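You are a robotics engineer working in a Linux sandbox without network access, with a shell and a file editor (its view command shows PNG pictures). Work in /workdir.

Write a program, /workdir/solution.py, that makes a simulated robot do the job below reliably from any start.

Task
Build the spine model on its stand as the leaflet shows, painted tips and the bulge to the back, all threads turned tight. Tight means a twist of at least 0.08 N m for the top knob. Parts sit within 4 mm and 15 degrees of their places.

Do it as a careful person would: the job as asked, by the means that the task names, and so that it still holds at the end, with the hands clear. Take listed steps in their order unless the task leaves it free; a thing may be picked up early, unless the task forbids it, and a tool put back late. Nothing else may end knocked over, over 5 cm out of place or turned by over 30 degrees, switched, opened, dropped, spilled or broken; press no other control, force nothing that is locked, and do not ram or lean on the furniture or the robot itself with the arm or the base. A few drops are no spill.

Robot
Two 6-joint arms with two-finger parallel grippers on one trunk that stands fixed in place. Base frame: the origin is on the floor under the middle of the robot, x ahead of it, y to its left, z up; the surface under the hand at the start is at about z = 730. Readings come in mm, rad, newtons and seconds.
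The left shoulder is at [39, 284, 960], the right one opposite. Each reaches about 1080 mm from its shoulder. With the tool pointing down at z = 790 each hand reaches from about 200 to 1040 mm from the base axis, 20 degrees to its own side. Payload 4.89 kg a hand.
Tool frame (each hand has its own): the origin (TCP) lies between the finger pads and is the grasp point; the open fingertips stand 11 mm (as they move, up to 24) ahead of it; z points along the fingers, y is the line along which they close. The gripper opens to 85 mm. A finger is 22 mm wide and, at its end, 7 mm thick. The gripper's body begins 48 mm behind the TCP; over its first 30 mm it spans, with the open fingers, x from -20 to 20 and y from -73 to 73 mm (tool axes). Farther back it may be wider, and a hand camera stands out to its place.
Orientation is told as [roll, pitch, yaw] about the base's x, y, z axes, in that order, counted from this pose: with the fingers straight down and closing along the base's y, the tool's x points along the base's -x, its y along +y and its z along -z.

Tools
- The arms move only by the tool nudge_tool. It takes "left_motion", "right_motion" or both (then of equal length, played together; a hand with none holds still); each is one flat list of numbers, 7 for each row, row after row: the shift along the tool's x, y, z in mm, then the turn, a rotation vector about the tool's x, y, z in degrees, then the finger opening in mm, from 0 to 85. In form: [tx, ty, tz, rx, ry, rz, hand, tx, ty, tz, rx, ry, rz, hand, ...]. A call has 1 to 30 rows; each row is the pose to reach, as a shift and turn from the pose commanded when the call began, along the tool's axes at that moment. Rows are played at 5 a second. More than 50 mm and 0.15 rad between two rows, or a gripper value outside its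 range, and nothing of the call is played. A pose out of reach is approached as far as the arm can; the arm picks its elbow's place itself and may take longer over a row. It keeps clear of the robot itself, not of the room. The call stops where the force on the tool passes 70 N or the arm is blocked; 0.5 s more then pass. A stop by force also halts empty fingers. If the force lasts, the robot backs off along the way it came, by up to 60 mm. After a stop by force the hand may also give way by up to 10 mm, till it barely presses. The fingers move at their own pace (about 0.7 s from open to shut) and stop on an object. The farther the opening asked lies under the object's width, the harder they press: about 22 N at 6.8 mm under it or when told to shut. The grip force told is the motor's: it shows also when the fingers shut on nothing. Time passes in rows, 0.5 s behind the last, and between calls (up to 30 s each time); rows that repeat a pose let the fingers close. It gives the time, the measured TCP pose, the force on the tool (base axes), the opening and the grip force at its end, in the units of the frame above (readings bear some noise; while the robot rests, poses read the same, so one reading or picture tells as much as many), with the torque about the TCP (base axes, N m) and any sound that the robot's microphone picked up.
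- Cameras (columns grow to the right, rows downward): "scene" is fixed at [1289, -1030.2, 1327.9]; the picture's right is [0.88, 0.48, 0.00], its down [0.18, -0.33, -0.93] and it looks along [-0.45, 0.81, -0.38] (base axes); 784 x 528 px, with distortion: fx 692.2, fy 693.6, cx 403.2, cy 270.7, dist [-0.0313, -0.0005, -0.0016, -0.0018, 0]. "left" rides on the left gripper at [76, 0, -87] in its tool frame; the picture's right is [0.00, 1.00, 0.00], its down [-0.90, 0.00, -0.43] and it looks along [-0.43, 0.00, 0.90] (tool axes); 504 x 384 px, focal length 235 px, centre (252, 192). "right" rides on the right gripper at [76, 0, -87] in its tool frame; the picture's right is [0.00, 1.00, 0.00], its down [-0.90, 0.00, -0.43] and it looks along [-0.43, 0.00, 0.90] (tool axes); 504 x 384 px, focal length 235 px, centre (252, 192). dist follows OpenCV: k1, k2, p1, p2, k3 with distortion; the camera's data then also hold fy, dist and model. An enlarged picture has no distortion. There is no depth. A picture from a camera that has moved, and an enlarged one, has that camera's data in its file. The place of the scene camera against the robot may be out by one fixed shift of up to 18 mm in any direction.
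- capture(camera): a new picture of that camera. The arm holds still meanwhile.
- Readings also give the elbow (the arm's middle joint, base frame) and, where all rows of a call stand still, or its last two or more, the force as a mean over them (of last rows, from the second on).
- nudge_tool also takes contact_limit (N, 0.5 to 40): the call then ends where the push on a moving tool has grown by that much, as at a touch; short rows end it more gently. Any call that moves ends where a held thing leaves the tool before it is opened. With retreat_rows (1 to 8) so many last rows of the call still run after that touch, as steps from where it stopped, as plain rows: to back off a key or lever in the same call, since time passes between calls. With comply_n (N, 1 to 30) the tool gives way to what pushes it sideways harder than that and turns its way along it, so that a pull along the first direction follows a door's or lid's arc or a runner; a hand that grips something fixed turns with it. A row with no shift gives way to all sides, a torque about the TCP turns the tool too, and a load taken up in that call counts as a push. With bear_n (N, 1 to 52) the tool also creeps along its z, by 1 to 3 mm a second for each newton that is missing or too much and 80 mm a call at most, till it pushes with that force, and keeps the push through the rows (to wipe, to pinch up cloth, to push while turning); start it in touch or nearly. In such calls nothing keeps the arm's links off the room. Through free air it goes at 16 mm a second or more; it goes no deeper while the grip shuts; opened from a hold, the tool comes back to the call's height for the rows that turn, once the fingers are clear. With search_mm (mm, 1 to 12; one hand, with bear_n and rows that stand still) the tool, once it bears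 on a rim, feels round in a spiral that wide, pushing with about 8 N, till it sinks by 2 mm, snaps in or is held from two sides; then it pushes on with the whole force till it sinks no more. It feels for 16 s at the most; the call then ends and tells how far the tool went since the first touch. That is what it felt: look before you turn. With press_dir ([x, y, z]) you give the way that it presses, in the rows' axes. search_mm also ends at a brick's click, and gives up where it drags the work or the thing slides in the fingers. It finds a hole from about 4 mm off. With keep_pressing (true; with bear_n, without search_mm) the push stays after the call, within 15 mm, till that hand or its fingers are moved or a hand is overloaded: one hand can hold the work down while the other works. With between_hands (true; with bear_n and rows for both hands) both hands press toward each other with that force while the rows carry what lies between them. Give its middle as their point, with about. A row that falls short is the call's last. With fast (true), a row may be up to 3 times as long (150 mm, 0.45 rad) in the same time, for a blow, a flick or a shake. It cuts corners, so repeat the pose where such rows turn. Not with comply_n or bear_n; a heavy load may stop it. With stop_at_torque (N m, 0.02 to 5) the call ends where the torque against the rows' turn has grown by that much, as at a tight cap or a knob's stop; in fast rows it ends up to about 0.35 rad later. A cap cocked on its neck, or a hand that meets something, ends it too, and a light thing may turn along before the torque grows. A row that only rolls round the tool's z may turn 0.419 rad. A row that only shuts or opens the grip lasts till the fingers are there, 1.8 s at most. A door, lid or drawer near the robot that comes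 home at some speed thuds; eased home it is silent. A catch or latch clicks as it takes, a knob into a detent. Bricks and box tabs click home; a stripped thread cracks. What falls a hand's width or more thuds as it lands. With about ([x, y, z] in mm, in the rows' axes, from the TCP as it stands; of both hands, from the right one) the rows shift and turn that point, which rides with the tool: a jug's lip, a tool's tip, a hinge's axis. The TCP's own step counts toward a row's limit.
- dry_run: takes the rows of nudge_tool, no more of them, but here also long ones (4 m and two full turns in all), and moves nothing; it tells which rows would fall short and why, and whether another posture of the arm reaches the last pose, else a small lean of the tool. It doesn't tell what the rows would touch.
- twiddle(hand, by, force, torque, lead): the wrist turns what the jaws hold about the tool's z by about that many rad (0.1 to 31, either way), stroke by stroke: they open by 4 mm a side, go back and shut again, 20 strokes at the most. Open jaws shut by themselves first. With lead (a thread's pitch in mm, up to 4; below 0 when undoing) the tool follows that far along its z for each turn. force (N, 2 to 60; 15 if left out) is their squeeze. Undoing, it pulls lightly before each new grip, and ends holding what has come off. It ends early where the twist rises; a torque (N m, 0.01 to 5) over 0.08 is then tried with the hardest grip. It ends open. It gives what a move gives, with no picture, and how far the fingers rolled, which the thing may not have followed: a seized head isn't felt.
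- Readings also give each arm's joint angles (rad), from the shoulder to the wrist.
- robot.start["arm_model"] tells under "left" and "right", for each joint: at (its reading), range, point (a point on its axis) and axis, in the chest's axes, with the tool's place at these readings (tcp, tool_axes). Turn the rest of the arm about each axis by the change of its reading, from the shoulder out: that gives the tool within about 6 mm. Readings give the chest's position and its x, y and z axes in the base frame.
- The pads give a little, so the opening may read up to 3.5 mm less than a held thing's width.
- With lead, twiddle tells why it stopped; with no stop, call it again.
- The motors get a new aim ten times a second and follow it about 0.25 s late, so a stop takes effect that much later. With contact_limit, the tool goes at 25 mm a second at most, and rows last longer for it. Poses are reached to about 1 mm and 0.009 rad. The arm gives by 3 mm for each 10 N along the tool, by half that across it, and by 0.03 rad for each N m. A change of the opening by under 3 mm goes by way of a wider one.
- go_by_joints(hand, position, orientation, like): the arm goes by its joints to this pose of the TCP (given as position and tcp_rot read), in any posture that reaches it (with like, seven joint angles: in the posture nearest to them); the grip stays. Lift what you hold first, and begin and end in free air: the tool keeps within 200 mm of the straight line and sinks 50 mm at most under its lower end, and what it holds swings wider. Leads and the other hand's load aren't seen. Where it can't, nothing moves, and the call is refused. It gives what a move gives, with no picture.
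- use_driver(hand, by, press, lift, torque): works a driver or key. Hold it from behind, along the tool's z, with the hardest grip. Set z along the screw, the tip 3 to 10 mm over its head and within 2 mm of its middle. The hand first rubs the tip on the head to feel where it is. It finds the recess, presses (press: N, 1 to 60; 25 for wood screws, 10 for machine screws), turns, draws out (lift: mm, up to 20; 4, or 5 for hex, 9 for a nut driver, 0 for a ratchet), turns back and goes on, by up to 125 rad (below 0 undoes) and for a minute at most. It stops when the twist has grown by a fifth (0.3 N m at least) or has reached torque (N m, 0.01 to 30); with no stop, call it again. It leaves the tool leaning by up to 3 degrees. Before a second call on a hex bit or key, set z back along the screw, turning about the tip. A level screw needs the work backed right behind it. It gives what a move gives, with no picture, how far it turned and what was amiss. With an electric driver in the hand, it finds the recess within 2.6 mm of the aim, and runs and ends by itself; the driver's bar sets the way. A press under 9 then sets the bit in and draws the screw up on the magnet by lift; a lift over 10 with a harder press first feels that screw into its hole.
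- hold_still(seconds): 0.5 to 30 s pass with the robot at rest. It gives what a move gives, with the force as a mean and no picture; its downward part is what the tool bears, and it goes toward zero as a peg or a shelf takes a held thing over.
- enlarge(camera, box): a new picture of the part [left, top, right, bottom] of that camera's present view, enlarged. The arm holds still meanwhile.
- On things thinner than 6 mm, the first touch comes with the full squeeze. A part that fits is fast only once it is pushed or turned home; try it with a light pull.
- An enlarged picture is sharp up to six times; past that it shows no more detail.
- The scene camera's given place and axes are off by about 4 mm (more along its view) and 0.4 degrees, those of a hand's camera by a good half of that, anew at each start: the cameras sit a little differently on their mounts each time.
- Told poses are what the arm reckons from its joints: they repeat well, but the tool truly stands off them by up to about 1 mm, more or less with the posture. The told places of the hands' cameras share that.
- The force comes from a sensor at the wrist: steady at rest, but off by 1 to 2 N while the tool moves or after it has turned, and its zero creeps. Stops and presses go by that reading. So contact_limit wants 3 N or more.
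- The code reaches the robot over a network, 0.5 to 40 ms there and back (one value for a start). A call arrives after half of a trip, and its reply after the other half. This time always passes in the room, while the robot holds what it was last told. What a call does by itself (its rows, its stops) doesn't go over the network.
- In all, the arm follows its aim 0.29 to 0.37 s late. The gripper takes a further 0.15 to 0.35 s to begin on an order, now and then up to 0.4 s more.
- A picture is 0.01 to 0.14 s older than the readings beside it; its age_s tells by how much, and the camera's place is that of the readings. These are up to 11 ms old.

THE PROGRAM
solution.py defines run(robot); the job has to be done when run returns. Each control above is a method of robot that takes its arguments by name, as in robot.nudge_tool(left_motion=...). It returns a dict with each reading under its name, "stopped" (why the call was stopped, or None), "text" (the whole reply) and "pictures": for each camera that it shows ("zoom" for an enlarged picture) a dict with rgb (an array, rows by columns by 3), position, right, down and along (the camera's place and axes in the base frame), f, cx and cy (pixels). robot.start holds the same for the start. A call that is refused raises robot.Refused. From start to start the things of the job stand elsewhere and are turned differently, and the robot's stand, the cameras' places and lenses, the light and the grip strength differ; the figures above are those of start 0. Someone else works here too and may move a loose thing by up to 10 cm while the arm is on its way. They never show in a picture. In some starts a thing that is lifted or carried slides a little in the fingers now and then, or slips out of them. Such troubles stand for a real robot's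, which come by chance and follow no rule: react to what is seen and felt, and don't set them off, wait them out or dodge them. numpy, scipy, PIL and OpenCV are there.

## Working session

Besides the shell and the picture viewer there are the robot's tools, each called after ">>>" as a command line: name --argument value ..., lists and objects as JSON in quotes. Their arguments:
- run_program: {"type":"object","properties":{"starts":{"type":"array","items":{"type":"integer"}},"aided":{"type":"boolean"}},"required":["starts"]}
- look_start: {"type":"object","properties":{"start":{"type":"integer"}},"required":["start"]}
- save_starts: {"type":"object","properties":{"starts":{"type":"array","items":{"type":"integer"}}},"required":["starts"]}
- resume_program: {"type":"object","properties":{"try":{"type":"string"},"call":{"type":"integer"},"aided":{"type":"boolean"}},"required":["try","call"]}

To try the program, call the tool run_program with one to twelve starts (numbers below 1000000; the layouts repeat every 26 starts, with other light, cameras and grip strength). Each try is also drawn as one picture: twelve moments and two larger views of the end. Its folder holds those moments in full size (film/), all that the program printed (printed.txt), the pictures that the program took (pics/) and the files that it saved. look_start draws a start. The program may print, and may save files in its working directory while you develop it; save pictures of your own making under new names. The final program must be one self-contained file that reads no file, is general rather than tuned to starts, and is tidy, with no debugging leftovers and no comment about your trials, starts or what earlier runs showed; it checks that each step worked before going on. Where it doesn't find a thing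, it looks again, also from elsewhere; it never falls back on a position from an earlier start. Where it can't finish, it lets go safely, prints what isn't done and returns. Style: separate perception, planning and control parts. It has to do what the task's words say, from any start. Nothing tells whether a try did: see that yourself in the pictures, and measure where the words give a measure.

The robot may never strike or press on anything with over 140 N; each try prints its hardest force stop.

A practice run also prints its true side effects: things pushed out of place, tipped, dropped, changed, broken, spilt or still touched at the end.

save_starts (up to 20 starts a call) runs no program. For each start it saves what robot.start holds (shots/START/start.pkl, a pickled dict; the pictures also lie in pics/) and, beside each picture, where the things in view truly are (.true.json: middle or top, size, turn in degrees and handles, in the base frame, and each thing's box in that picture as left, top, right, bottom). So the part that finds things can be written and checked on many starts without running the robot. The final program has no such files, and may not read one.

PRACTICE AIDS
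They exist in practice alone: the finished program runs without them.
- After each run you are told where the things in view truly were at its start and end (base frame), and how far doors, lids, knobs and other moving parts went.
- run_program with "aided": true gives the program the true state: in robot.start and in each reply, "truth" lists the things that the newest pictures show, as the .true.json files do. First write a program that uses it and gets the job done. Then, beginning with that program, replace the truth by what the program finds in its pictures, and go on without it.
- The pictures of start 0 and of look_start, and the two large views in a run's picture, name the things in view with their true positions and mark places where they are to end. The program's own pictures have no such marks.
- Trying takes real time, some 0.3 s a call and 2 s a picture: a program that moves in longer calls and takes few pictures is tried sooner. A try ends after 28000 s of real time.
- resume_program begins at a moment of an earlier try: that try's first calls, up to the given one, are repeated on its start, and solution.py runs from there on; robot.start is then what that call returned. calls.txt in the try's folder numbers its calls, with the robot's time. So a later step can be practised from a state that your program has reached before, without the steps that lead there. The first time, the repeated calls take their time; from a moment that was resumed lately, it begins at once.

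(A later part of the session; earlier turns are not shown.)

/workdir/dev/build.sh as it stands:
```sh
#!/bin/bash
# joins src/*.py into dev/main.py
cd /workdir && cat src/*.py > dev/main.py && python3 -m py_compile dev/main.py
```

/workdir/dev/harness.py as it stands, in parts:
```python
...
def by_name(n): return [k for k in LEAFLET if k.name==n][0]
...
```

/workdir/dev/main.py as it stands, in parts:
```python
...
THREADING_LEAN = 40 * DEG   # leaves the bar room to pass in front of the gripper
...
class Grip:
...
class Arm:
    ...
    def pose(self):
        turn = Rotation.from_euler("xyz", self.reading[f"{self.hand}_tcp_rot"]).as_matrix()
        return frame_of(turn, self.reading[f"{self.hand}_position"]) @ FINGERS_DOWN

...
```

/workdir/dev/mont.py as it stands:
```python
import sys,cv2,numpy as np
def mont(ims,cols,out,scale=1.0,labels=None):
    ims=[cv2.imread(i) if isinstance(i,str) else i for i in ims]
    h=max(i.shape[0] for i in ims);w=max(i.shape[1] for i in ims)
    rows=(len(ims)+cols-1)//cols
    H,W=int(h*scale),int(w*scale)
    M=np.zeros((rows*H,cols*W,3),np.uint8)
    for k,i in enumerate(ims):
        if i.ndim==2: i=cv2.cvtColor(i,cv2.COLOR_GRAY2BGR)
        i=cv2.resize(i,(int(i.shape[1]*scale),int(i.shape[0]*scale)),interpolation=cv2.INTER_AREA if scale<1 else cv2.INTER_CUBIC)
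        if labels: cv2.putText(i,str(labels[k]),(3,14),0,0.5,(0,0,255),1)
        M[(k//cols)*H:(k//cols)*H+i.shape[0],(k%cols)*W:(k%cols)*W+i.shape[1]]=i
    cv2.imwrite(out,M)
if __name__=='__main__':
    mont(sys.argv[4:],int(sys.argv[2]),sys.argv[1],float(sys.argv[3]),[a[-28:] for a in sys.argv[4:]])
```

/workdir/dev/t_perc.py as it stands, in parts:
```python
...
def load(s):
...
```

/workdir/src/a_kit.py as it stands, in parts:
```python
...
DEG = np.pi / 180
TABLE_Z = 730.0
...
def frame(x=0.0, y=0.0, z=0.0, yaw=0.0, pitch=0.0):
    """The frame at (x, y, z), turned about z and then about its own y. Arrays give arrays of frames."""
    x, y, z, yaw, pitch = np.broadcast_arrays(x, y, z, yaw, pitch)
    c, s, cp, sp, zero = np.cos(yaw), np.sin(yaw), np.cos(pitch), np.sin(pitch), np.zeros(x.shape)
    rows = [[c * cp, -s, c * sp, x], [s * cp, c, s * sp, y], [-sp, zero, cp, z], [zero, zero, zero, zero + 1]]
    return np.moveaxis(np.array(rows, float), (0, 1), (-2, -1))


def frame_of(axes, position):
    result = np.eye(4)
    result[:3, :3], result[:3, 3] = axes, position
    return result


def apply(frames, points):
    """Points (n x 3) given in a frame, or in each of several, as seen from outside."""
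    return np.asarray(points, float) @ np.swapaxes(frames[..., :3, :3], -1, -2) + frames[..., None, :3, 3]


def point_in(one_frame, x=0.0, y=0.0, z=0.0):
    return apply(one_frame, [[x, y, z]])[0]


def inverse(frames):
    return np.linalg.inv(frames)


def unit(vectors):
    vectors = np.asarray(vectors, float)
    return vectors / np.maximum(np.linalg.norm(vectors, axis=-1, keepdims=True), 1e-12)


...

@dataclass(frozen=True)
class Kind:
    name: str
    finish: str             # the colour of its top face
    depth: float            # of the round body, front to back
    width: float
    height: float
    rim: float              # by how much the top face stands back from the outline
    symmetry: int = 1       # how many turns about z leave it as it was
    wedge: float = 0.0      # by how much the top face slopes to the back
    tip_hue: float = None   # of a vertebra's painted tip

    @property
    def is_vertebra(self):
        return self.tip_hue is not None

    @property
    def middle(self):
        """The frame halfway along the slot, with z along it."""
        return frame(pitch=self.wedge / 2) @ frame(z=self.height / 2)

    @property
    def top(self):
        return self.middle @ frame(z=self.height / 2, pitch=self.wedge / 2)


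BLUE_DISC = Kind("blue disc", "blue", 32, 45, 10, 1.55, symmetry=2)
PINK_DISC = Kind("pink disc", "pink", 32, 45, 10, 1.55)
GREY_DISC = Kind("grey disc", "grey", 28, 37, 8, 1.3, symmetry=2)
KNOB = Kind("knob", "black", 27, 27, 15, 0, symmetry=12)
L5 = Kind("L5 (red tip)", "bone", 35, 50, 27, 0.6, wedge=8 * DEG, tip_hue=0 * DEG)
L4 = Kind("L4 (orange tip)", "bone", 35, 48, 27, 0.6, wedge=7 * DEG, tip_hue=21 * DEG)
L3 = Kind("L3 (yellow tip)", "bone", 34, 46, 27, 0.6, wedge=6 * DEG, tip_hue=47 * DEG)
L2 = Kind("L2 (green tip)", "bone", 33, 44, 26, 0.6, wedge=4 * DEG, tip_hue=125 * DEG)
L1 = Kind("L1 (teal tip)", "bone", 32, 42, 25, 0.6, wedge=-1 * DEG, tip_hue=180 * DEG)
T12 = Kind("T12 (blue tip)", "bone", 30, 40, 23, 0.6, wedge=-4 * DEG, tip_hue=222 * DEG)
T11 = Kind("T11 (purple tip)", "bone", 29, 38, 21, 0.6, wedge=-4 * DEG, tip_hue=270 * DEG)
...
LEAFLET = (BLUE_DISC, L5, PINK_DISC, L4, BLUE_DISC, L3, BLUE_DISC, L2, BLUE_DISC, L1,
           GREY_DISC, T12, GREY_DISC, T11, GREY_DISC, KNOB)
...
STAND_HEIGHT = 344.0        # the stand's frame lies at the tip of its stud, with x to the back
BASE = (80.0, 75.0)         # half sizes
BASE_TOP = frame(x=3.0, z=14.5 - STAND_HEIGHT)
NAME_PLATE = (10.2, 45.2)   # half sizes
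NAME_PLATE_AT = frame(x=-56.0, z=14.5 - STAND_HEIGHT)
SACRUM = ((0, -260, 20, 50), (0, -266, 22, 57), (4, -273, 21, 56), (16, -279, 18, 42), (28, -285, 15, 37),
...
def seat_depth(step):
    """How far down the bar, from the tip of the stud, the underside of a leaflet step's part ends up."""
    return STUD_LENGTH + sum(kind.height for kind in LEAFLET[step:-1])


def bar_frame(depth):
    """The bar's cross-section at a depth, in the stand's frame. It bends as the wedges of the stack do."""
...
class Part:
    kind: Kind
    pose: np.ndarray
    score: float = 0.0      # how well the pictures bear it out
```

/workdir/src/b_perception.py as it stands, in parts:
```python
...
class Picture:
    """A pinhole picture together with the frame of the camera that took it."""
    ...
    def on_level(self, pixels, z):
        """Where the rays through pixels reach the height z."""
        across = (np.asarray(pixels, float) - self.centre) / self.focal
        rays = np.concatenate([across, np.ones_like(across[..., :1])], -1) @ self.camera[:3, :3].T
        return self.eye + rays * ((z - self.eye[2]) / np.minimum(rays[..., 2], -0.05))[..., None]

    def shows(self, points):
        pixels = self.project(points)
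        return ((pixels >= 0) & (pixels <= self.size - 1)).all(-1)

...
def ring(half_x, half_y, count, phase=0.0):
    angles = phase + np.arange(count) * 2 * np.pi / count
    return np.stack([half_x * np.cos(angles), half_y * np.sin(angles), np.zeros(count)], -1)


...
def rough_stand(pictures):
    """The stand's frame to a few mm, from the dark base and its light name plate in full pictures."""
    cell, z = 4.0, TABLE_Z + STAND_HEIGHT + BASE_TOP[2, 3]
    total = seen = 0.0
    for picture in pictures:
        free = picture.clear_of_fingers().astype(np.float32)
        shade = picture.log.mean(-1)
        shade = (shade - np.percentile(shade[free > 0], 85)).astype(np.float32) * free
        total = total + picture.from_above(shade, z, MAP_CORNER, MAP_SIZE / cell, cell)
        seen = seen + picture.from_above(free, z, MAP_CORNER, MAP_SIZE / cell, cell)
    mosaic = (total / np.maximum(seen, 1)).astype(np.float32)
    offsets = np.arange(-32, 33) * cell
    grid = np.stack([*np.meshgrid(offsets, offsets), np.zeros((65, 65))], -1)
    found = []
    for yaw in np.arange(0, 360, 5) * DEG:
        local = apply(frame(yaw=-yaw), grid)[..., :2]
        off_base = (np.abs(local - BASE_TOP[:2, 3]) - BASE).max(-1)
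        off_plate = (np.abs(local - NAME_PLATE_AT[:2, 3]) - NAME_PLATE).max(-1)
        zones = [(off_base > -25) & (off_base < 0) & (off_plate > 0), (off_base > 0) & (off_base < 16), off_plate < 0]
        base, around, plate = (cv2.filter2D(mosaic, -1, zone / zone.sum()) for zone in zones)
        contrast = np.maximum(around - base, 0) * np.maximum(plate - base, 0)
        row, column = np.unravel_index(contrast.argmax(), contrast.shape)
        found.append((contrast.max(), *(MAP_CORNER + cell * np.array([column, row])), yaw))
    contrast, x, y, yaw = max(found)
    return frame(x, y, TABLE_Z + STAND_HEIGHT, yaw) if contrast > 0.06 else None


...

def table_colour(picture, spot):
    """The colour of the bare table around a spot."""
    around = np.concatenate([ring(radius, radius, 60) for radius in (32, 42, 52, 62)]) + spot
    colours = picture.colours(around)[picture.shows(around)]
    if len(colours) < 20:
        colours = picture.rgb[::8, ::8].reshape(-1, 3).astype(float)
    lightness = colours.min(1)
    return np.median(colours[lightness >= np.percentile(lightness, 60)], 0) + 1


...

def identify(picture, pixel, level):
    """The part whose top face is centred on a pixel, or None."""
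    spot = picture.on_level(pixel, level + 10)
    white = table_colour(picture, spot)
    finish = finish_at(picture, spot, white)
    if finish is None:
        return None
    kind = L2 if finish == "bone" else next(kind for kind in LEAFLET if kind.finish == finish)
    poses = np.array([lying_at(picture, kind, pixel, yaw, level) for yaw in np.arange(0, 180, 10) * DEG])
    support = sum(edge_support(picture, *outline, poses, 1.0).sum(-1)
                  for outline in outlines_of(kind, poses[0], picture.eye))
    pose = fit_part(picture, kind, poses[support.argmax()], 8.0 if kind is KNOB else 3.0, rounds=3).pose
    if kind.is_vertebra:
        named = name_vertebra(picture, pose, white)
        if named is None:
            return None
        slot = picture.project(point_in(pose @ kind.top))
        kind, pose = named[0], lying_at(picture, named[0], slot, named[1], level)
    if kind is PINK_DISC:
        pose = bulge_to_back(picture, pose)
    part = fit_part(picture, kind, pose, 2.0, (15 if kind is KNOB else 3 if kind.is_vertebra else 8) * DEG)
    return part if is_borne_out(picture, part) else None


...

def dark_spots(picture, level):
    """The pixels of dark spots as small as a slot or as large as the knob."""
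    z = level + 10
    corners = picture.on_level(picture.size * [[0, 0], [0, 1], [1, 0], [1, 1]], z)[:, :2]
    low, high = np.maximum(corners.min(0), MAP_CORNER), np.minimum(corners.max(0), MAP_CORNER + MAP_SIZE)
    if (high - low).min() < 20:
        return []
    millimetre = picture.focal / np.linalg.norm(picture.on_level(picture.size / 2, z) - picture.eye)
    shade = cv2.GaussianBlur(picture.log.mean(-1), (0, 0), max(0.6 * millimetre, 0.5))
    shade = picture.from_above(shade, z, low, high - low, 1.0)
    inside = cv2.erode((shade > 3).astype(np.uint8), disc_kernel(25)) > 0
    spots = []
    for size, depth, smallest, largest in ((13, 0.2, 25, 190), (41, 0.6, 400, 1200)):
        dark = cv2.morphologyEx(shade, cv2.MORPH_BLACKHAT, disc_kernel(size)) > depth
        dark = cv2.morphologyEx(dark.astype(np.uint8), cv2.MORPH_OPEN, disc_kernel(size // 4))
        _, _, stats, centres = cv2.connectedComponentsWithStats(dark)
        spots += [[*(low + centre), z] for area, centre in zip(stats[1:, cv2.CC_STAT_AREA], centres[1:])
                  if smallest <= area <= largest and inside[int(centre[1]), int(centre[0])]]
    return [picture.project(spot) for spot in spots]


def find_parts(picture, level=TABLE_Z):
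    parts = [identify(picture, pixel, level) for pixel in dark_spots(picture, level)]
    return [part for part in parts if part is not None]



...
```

View /workdir/view/hand.png

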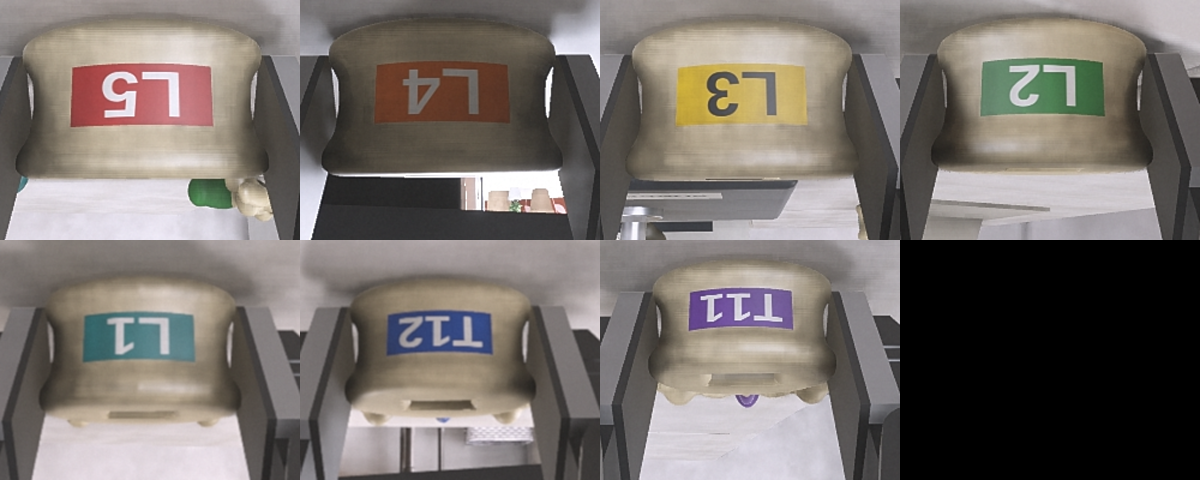

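```bash
cd /workdir && grep -E "tight|knob " runs/015_start2/log.txt | awk '{printf "%s |", $0}' | sed -E 's/ +/ /g; s/(\.[0-9]{2})[0-9]+/\1/g' | cut -c1-1500; echo; tail -36 runs/015_start2/log.txt | sed -E 's/^ *//; s/stopped in row/STOP/; s/\(.*//' | cut -c1-140; grep -m3 -B6 "stop_at_torque" runs/015_start2/log.txt | sed -E 's/^ *//; s/stopped in row/STOP/; s/\(.*//' | cut -c1-140; python3 - <<'E'
import json,glob
d=json.load(open(glob.glob('/workdir/shots/4/pics/*scene.true.json')[0]))
print([(x['name'][:6],x['size']) for x in d['things'] if 'vert' in x['name']])
E
```

```text
[743 t=1222] inspect right knob [ 884.8 -224.1 730. ] 27 0.72 turn 300 lean 30 | => knob [ 883.7 -222.2 730. ] 28 0.65 |[750 t=1231] take right knob [ 883.7 -222.2 730. ] 28 0.65 turn 300 lean 30 | knob [-1.12 1.68 -4.26] | tight 0.11 35 0.00 | tight 0.24 35 0.00 | tight 0.39 35 -0.02 | tight 0.53 35 0.03 | tight 0.66 35 0.01 | tight 0.79 35 -0.04 | tight 0.89 35 0.03 | tight 0.99 35 -0.00 | tight 1.15 35 -0.03 | tight 1.24 35 0.06 | tight 1.33 35 -0.00 | tight 1.42 35 0.04 | tight 1.59 35 -0.04 | tight 1.68 35 0.02 | tight 1.8 35 0.03 | tight 1.89 35 0.03 | tight 1.95 35 0.01 | tight 2.07 35 0.07 | tight 2.18 35 -0.00 | tight 2.28 35 0.00 | tight 2.37 35 0.0 | tight 2.48 35 -0.01 | tight 2.6 35 0.02 | tight 2.76 35 0.03 | tight 2.85 35 -0.01 | tight 2.96 35 -0.00 | tight 3.08 35 -0.03 | tight 3.22 35 -0.03 | tight 3.3 2 0.29 |

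2393 nudge r 1 {} [749.5, 18.1, 1094.1] [1.7, -1.0, 0.4] [0.08, 0.18, 0.14] 26.0  
2394 nudge r 1 {} [749.4, 18.1, 1094.1] [0.5, -0.9, 0.3] [0.04, 0.11, 0.1] 26.0  
2395 nudge r 1 {} [749.4, 18.1, 1094.1] [0.0, -1.1, -0.1] [0.11, 0.04, 0.08] 26.0  
2396 nudge r 1 {} [749.3, 18.1, 1094.1] [0.7, -1.1, 0.2] [0.14, 0.08, 0.1] 26.0  
2397 nudge r 1 {} [749.2, 18.1, 1094.1] [0.6, -1.1, 0.1] [0.2, 0.06, 0.11] 26.0  
2398 nudge r 1 {} [749.2, 18.1, 1094.1] [0.6, -0.9, 0.2] [0.12, 0.05, 0.09] 26.0  
2399 nudge r 1 {} [749.1, 18.1, 1094.1] [0.9, -1.0, -0.4] [0.16, 0.09, 0.12] 26.0  
2400 nudge r 1 {} [749.0, 18.3, 1094.2] [0.6, -1.2, -0.1] [0.15, 0.1, 0.12] 26.0  
2401 nudge r 1 {} [748.9, 18.3, 1094.2] [0.9, -1.6, 0.1] [0.18, 0.1, 0.14] 26.0  
2402 nudge r 1 {} [748.9, 18.3, 1094.2] [0.9, -1.3, 0.2] [0.14, 0.09, 0.12] 26.0  
2403 nudge r 1 {} [748.7, 18.3, 1094.2] [3.4, 0.4, -0.3] [0.12, 0.03, 0.08] 26.0  
2404 nudge r 1 {} [748.8, 18.3, 1094.2] [0.6, -1.4, 0.0] [0.18, 0.08, 0.11] 37.2  
tight 3.22 35 -0.03
2405 nudge r 5 {} [750.6, 18.2, 1093.8] [0.1, -0.2, 0.2] [0.03, 0.0, 0.01] 37.2  
2406 nudge r 1 {} [753.5, 18.4, 1094.6] [-0.3, 0.1, 0.5] [-0.05, -0.04, -0.01] 37.2  
2407 nudge r 1 {} [752.5, 18.2, 1093.1] [-0.2, -0.4, 0.3] [0.03, -0.02, -0.04] 37.2  
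2408 nudge r 1 {} [752.5, 18.1, 1094.8] [0.0, -0.2, -0.4] [0.06, 0.01, 0.0] 37.2  
2409 nudge r 1 {} [752.2, 18.0, 1094.8] [-3.5, -1.8, 0.3] [0.0, -0.03, 0.02] 27.2  
2410 nudge r 25 {'stop_at_torque': 0.11} [749.2, 19.1, 1094.6] [0.1, 0.2, -0.1] [0.21, 0.04, 0.05] 26.7 STOP 7 
2411 nudge r 1 {} [749.9, 18.0, 1094.7] [0.7, -0.8, -0.5] [0.12, 0.09, 0.09] 36.8  
2412 nudge r 5 {} [752.3, 18.6, 1095.0] [-0.3, -0.5, -0.5] [0.09, 0.0, -0.02] 36.8  
2413 nudge r 1 {} [752.3, 18.4, 1093.9] [-0.1, -0.2, 0.2] [0.01, -0.03, 0.0] 36.8  
2414 nudge r 1 {} [753.7, 17.9, 1094.0] [-0.3, -0.6, 0.3] [0.06, -0.04, -0.01] 36.8  
2415 nudge r 1 {} [752.2, 18.6, 1094.1] [-0.6, -0.3, -0.3] [0.06, -0.06, -0.03] 36.8  
2416 nudge r 1 {} [752.5, 18.7, 1094.2] [0.0, 0.0, -0.2] [0.04, -0.01, -0.02] 28.0  
2417 nudge r 1 {} [752.5, 18.7, 1094.2] [-0.1, -0.3, -0.6] [0.08, 0.02, 0.0] 36.8  
2418 nudge r 1 {} [752.5, 18.7, 1094.3] [-0.2, -0.4, 0.0] [0.05, -0.02, -0.02] 28.0  
2419 nudge r 1 {} [752.5, 18.7, 1094.3] [0.1, -0.1, 0.4] [0.08, -0.04, 0.1] 28.0  
2420 nudge r 1 {} [752.4, 18.6, 1094.3] [-0.3, -0.3, 0.5] [0.01, -0.06, 0.15] 28.0  
2421 nudge r 1 {} [752.2, 18.7, 1094.3] [0.9, 0.3, 0.9] [0.06, -0.08, 0.28] 28.0  
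2422 nudge r 1 {} [752.4, 18.0, 1094.0] [-0.2, -0.4, -0.6] [0.08, 0.0, -0.01] 36.8  
tight 3.3 2 0.29000000000000004
2423 nudge r 6 {} [752.0, 17.7, 1123.6] [0.2, -0.4, -0.2] [0.07, 0.03, -0.01] 36.8  
2424 nudge r 18 {} [450.8, -430.1, 1151.3] [1.1, -3.5, 2.1] [0.42, 0.19, 0.1] 36.8  
2425 nudge l 2 {} [450.1, 429.4, 1149.3] [-0.4, -1.4, 0.6] [0.24, -0.06, -0.02] 42.0  
2426 nudge r 2 {} [451.1, -429.7, 1150.3] [1.5, -3.6, 1.9] [0.45, 0.23, 0.12] 36.8  
768 nudge r 1 {} [752.0, 19.2, 1097.5] [-0.4, -0.3, 0.0] [0.03, -0.05, -0.03] 36.8  
769 nudge r 1 {} [752.4, 18.3, 1097.3] [0.1, -0.4, -0.2] [0.05, 0.02, -0.01] 36.8  
770 nudge r 1 {} [753.2, 18.8, 1097.5] [0.2, 0.3, -0.3] [-0.01, 0.04, 0.01] 36.8  
771 nudge r 1 {} [752.7, 17.6, 1097.0] [0.5, -0.2, -1.0] [0.1, 0.1, 0.04] 36.8  
772 nudge r 1 {} [752.2, 18.2, 1097.2] [0.5, 0.2, -0.6] [0.01, 0.07, 0.05] 36.8  
773 nudge r 1 {} [752.3, 18.2, 1097.3] [0.3, 0.2, -0.3] [-0.02, 0.04, 0.04] 28.0  
774 nudge r 25 {'stop_at_torque': 0.11} [749.1, 18.3, 1097.4] [0.1, -0.6, -0.4] [0.13, 0.08, 0.07] 28.0 STOP 7 
--
tight 0.11 35 0.009999999999999995
828 nudge r 5 {} [750.3, 18.0, 1097.3] [-0.2, 0.0, 0.1] [-0.01, -0.02, -0.02] 36.8  
829 nudge r 1 {} [753.5, 17.9, 1098.0] [-0.5, -0.1, -0.3] [0.03, -0.05, -0.04] 36.8  
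830 nudge r 1 {} [752.3, 18.8, 1097.0] [0.1, -0.4, 0.1] [0.03, 0.01, 0.0] 36.8  
831 nudge r 1 {} [753.4, 18.1, 1097.1] [-0.4, -0.4, 0.0] [0.04, -0.05, -0.05] 36.8  
832 nudge r 1 {} [752.4, 17.5, 1097.3] [-0.1, 0.3, 0.7] [-0.04, 0.04, -0.06] 26.5  
833 nudge r 25 {'stop_at_torque': 0.11} [748.0, 18.3, 1097.3] [2.3, -1.7, 0.6] [0.1, 0.19, 0.15] 26.0 STOP 9 
--
tight 0.24 35 0.009999999999999995
887 nudge r 5 {} [750.4, 18.4, 1097.5] [0.2, 0.7, -0.1] [-0.09, 0.04, 0.03] 37.2  
888 nudge r 1 {} [753.3, 18.5, 1098.0] [0.0, -0.1, 0.6] [-0.04, 0.0, -0.01] 37.2  
889 nudge r 1 {} [752.2, 18.5, 1096.4] [0.2, -0.2, 0.2] [0.01, 0.03, 0.02] 37.2  
890 nudge r 1 {} [752.4, 18.3, 1097.4] [0.3, -0.1, 0.1] [-0.01, 0.04, 0.02] 37.2  
891 nudge r 1 {} [752.3, 18.2, 1097.4] [-2.9, -1.4, -0.1] [-0.03, 0.17, 0.06] 27.2  
892 nudge r 25 {'stop_at_torque': 0.11} [747.9, 18.9, 1097.2] [0.7, -1.5, 0.8] [0.09, 0.17, 0.16] 27.2 STOP 10 
[('red ma', [84.0, 81.0, 29.0]), ('orange', [80.0, 81.0, 29.0]), ('yellow', [86.0, 80.0, 29.0]), ('green ', [76.0, 79.0, 27.0]), ('teal m', [70.0, 78.0, 25.0]), ('blue m', [52.0, 77.0, 24.0]), ('purple', [52.0, 76.0, 22.0])]
```

```bash
cd /workdir && sed -n '828,832p' runs/015_start2/calls.txt | cut -c1-250; python3 - <<'E'
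import re,numpy as np
L=open('/workdir/runs/015_start2/log.txt').read().split('\n')
rows=[]
for l in L:
    m=re.match(r'\s*(\d+) nudge (\w) (\d+) (\{.*?\}) \[(.*?)\] .*\] ([\d.]+)',l)
    if m and int(m[1])>760: rows.append((int(m[3]),np.array(eval(m[5])),float(m[6])))
seqs=[]
for i in range(1,len(rows)-5):
    if rows[i][0]>1 and rows[i][2]>36:
        s=[]
        for r in rows[i+1:i+4]:
            if r[0]==1 and r[2]>36: s.append(r[1])
            else: break
        if len(s)==3: seqs.append(s)
S=np.array(seqs);print(S.shape)
S[...,:2]-=S[...,:2].mean((0,1)); z=S[...,2].mean(1); S[...,2]-=np.polyval(np.polyfit(np.arange(len(z)),z,1),np.arange(len(z)))[:,None]
print(S.mean(0).round(2),S.std(0).round(2))
for a in range(3): print(np.corrcoef(S[...,a].T).round(2)[[0,1,0],[1,2,2]])
E
```

```text
828 1324.9 s nudge_tool
829 1325.8 s nudge_tool
830 1326.7 s nudge_tool
831 1327.5 s nudge_tool
832 1329.5 s nudge_tool
(47, 3, 3)
[[ 0.13  0.06  0.03]
 [-0.03 -0.01 -0.06]
 [-0.11 -0.05  0.04]] [[0.45 0.4  0.48]
 [0.46 0.41 0.48]
 [0.48 0.45 0.46]]
[-0.54 -0.53 -0.01]
[-0.43 -0.44 -0.34]
[-0.49 -0.54  0.04]
```

```bash
cd /workdir && cp -r src src_v1 && python3 - <<'E'
import re
p='src/a_kit.py';s=open(p).read()
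s=s.replace('''    tip_hue: float = None   # of a vertebra's painted tip
''','''    tip_hue: float = None   # of a vertebra's painted tip
    span: float = 0.0       # across a vertebra's arms
''')
s=s.replace('''        return self.middle @ frame(z=self.height / 2, pitch=self.wedge / 2)
''','''        return self.middle @ frame(z=self.height / 2, pitch=self.wedge / 2)

    def resting(self, quarters):
        """Its frame where it lies at the origin, tipped forward by so many quarter turns."""
        pitch = self.wedge / 2 - quarters * (np.pi + self.wedge) / 2
        height = self.depth / 2 if quarters == ON_FRONT else self.middle[2, 3]
        return frame(self.middle[0, 3], 0, height, pitch=pitch) @ inverse(self.middle)
''')
s=s.replace('''@dataclass(frozen=True)
class Kind:''','''UPRIGHT, ON_FRONT, UPSIDE_DOWN = range(3)   # the ways a vertebra can lie, a quarter turn apart


@dataclass(frozen=True)
class Kind:''')
for n,sp in zip('L5 L4 L3 L2 L1 T12 T11'.split(),(84,80,86,76,70,52,52)):
    s=re.sub(rf'(\n{n} = Kind\(.*DEG)\)',rf'\1, span={sp})',s)
s=s.replace('''    score: float = 0.0      # how well the pictures bear it out
''','''    score: float = 0.0      # how well the pictures bear it out

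    @property
    def quarters(self):
        return round(np.arccos(np.clip(self.pose[2, 2], -1, 1)) / (np.pi / 2))

    @property
    def centre(self):
        return point_in(self.pose, 20 if self.kind.is_vertebra else 0, 0, 10)

    def turned_over(self):
        """The same vertebra, with the face that was taken for its top as its underside."""
        lying = self.kind.resting(UPSIDE_DOWN)
        return Part(self.kind, self.pose @ frame(self.kind.top[0, 3] + lying[0, 3], yaw=np.pi) @ lying, self.score)
''')
open(p,'w').write(s)

p='src/b_perception.py';s=open(p).read()
s=s.replace('''def table_colour(picture, spot):
    """The colour of the bare table around a spot."""
    around = np.concatenate([ring(radius, radius, 60) for radius in (32, 42, 52, 62)]) + spot
    colours = picture.colours(around)[picture.shows(around)]
''','''def over_base(stand, points):
    return (np.abs(apply(inverse(stand @ BASE_TOP), points)[:, :2]) < BASE).all(1)


def table_colour(picture, spot, stand):
    """The colour of the bare table around a spot."""
    around = np.concatenate([ring(radius, radius, 60) for radius in range(32, 120, 10)]) + spot
    colours = picture.colours(around)[picture.shows(around) & ~over_base(stand, around)][:240]
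''')
s=s.replace('''def identify(picture, pixel, level):
    """The part whose top face is centred on a pixel, or None."""
    spot = picture.on_level(pixel, level + 10)
    white = table_colour(picture, spot)
''','''def identify(picture, pixel, level, stand):
    """The part that lies on a level with its top face centred on a pixel, or None."""
    spot = picture.on_level(pixel, level + 10)
    white = table_colour(picture, spot, stand)
''')
s=s.replace('''def dark_spots(picture, level):''','''def dark_spots(picture):''').replace('''    z = level + 10
    corners''','''    z = TABLE_Z + 10
    corners''')
i=s.index('def find_parts(')
s=s[:i]+'''def levels_under(picture, pixel, height, stand):
    """What a thing seen at a pixel, so high over its foot, may lie on."""
    return [BASE_Z, TABLE_Z] if over_base(stand, [picture.on_level(pixel, BASE_Z + height)])[0] else [TABLE_Z]


def find_parts(picture, stand):
    """The parts that lie flat on the table or on the stand's base."""
    bar = np.array([point_in(stand @ bar_frame(seat_depth(step))) for step in range(len(LEAFLET))]) - picture.eye
    parts = []
    for pixel in dark_spots(picture):
        ray = unit(picture.on_level(pixel, TABLE_Z) - picture.eye)
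        if np.linalg.norm(np.cross(bar, ray), axis=1).min() > 10:
            options = (identify(picture, pixel, level, stand) for level in levels_under(picture, pixel, 10, stand))
            parts += itertools.islice(filter(None, options), 1)
    return parts


def best_sightings(pictures, stand):
    """The parts in several pictures, those seen from farthest away first."""
    sightings = [(np.linalg.norm(point_in(part.pose) - picture.eye), part)
                 for picture in pictures for part in find_parts(picture, stand)]
    return [part for _, part in sorted(sightings, key=lambda sighting: -sighting[0])]


# ---- Vertebrae that have fallen ----------------------------------------------------------------------

def label_is_inverted(picture, kind, pose):
    """Whether the lettering on the front of a vertebra stands on its head."""
    cell = 0.25
    y, z = np.meshgrid(np.arange(15, -15, -cell), np.arange(11, -11, -cell))
    x = (2 - kind.depth / 2) * np.sqrt(1 - (2 * y / kind.width) ** 2)
    front = picture.colours(apply(pose @ kind.middle, np.stack([x, y, z], -1))).astype(np.float32)
    sheet = cv2.putText(np.zeros((120, 300), np.uint8), kind.name.split()[0], (20, 90), cv2.FONT_HERSHEY_SIMPLEX, 3, 255, 14)
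    left, top, width, height = cv2.boundingRect(sheet)
    lettering = sheet[top - 5:top + height + 5, left - 10:left + width + 10].astype(np.float32)

    def likeness(image):
        sizes = itertools.product(np.arange(13, 22) / cell, np.arange(6, 12, 0.5) / cell)
        models = [cv2.resize(image, (int(wide), int(high)), interpolation=cv2.INTER_AREA) for wide, high in sizes]
        return max(np.abs(cv2.matchTemplate(front.mean(-1), model, cv2.TM_CCOEFF_NORMED)).max() for model in models)
    return likeness(lettering[::-1, ::-1]), likeness(lettering), front, lettering
'''
open(p,'w').write(s)
p='src/a_kit.py';s=open(p).read()
s=s.replace('''BASE_TOP = frame(x=3.0, z=14.5 - STAND_HEIGHT)''','''BASE_Z = TABLE_Z + 14.5
BASE_TOP = frame(x=3.0, z=BASE_Z - TABLE_Z - STAND_HEIGHT)''').replace('frame(x=-56.0, z=14.5 - STAND_HEIGHT)','BASE_TOP @ frame(x=-59.0)')
open(p,'w').write(s)
p='src/b_perception.py';s=open(p).read()
s=s.replace('''    cell, z = 4.0, TABLE_Z + STAND_HEIGHT + BASE_TOP[2, 3]
''','''    cell, z = 4.0, BASE_Z
''')
open(p,'w').write(s)
E
bash dev/build.sh; cat > dev/t_label.py <<'E'
import sys; sys.path.insert(0,'/workdir/dev')
from harness import *
from mont import mont
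import glob,re
mount=frame_of(np.array([[0,1,0],[-.902,0,-.431],[-.431,0,.902]]).T,[76,0,-87])
ims=[];lab=[]
for run in sorted(glob.glob('runs/015*')):
    log=open(run+'/log.txt').read()
    takes=[(int(n),k) for n,k in re.findall(r'\[(\d+) t=\d+\] take \w+ (.*?) \[',log)]
    for f in sorted(glob.glob(run+'/hand*.pkl')):
        kind=by_name([k for n,k in takes if n<int(f[-8:-4])][-1])
        if not kind.is_vertebra: continue
        d=pickle.load(open(f,'rb'))[0]
        a,b,front,let=label_is_inverted(Picture(d,mount),kind,inverse(Grip(kind,0,THREADING_LEAN).hold))
        ims.append(front[...,::-1].astype(np.uint8).copy());lab.append(f'{a:.2f} {b:.2f}')
mont(ims,8,'view/a.png',1.2,lab);print(cv2.__version__)
E
python3 dev/t_label.py
```

```text
4.12.0
```

View /workdir/view/a.png

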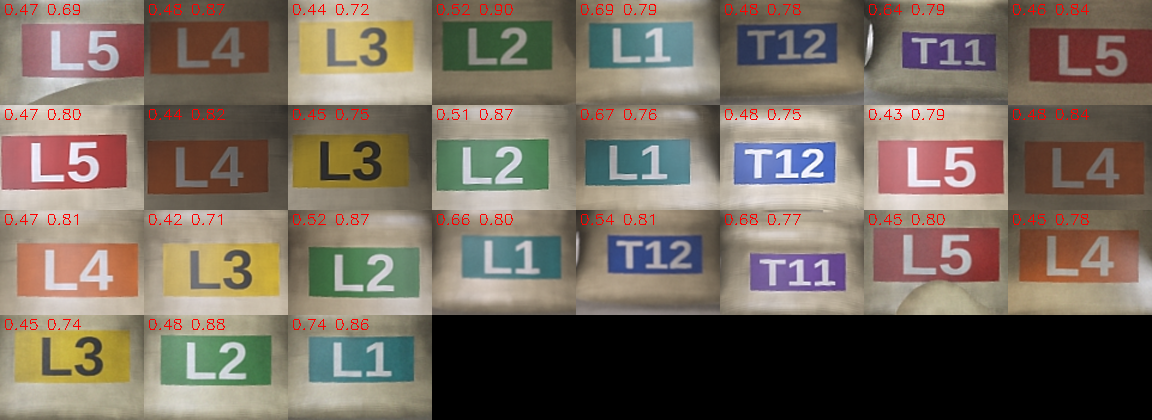

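```bash
cd /workdir && cat >> dev/t_label.py <<'E'
pickle.dump(DATA,open('/tmp/labels.pkl','wb'))
E
sed -i 's/^ims=\[\];lab=\[\]/ims=[];lab=[];DATA=[]/; s/^        ims.append(front/        DATA.append((kind.name.split()[0],front));ims.append(front/' dev/t_label.py && python3 dev/t_label.py && python3 - <<'E'
import pickle,cv2,numpy as np,itertools
D=pickle.load(open('/tmp/labels.pkl','rb'))
for font in (0,1,2,3,4,5):
  for th in (8,12):
    res={}
    for n,front in D:
        sheet=cv2.putText(np.zeros((130,320),np.uint8),n,(20,100),font,{1:6,5:4.6}.get(font,3),255,th)
        l,t,w,h=cv2.boundingRect(sheet);L=sheet[t-5:t+h+5,l-10:l+w+10].astype(np.float32)
        def lk(im): return max(np.abs(cv2.matchTemplate(front.mean(-1),cv2.resize(im,(a,b),interpolation=cv2.INTER_AREA),cv2.TM_CCOEFF_NORMED)).max() for a in range(56,90,3) for b in range(24,46,2))
        res.setdefault(n,[]).append(lk(L)-lk(L[::-1,::-1]))
    print(font,th,{n:round(float(min(v)),2) for n,v in res.items()})
E
```

```text
4.12.0
0 8 {'L5': 0.24, 'L4': 0.29, 'L3': 0.23, 'L2': 0.3, 'L1': 0.01, 'T12': 0.2, 'T11': 0.05}
0 12 {'L5': 0.24, 'L4': 0.33, 'L3': 0.28, 'L2': 0.36, 'L1': 0.08, 'T12': 0.26, 'T11': 0.05}
1 8 {'L5': 0.26, 'L4': 0.31, 'L3': 0.3, 'L2': 0.27, 'L1': 0.04, 'T12': 0.16, 'T11': 0.05}
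1 12 {'L5': 0.26, 'L4': 0.34, 'L3': 0.35, 'L2': 0.28, 'L1': 0.06, 'T12': 0.23, 'T11': 0.11}
2 8 {'L5': 0.27, 'L4': 0.37, 'L3': 0.29, 'L2': 0.35, 'L1': 0.08, 'T12': 0.19, 'T11': 0.01}
2 12 {'L5': 0.22, 'L4': 0.34, 'L3': 0.28, 'L2': 0.33, 'L1': 0.05, 'T12': 0.23, 'T11': 0.07}
3 8 {'L5': 0.25, 'L4': 0.3, 'L3': 0.25, 'L2': 0.22, 'L1': 0.11, 'T12': 0.21, 'T11': 0.12}
3 12 {'L5': 0.22, 'L4': 0.28, 'L3': 0.19, 'L2': 0.21, 'L1': 0.12, 'T12': 0.22, 'T11': 0.16}
4 8 {'L5': 0.23, 'L4': 0.27, 'L3': 0.24, 'L2': 0.23, 'L1': 0.1, 'T12': 0.18, 'T11': 0.12}
4 12 {'L5': 0.19, 'L4': 0.24, 'L3': 0.15, 'L2': 0.2, 'L1': 0.11, 'T12': 0.22, 'T11': 0.15}
5 8 {'L5': 0.21, 'L4': 0.27, 'L3': 0.26, 'L2': 0.23, 'L1': 0.1, 'T12': 0.22, 'T11': 0.17}
5 12 {'L5': 0.17, 'L4': 0.25, 'L3': 0.2, 'L2': 0.19, 'L1': 0.1, 'T12': 0.25, 'T11': 0.16}
```

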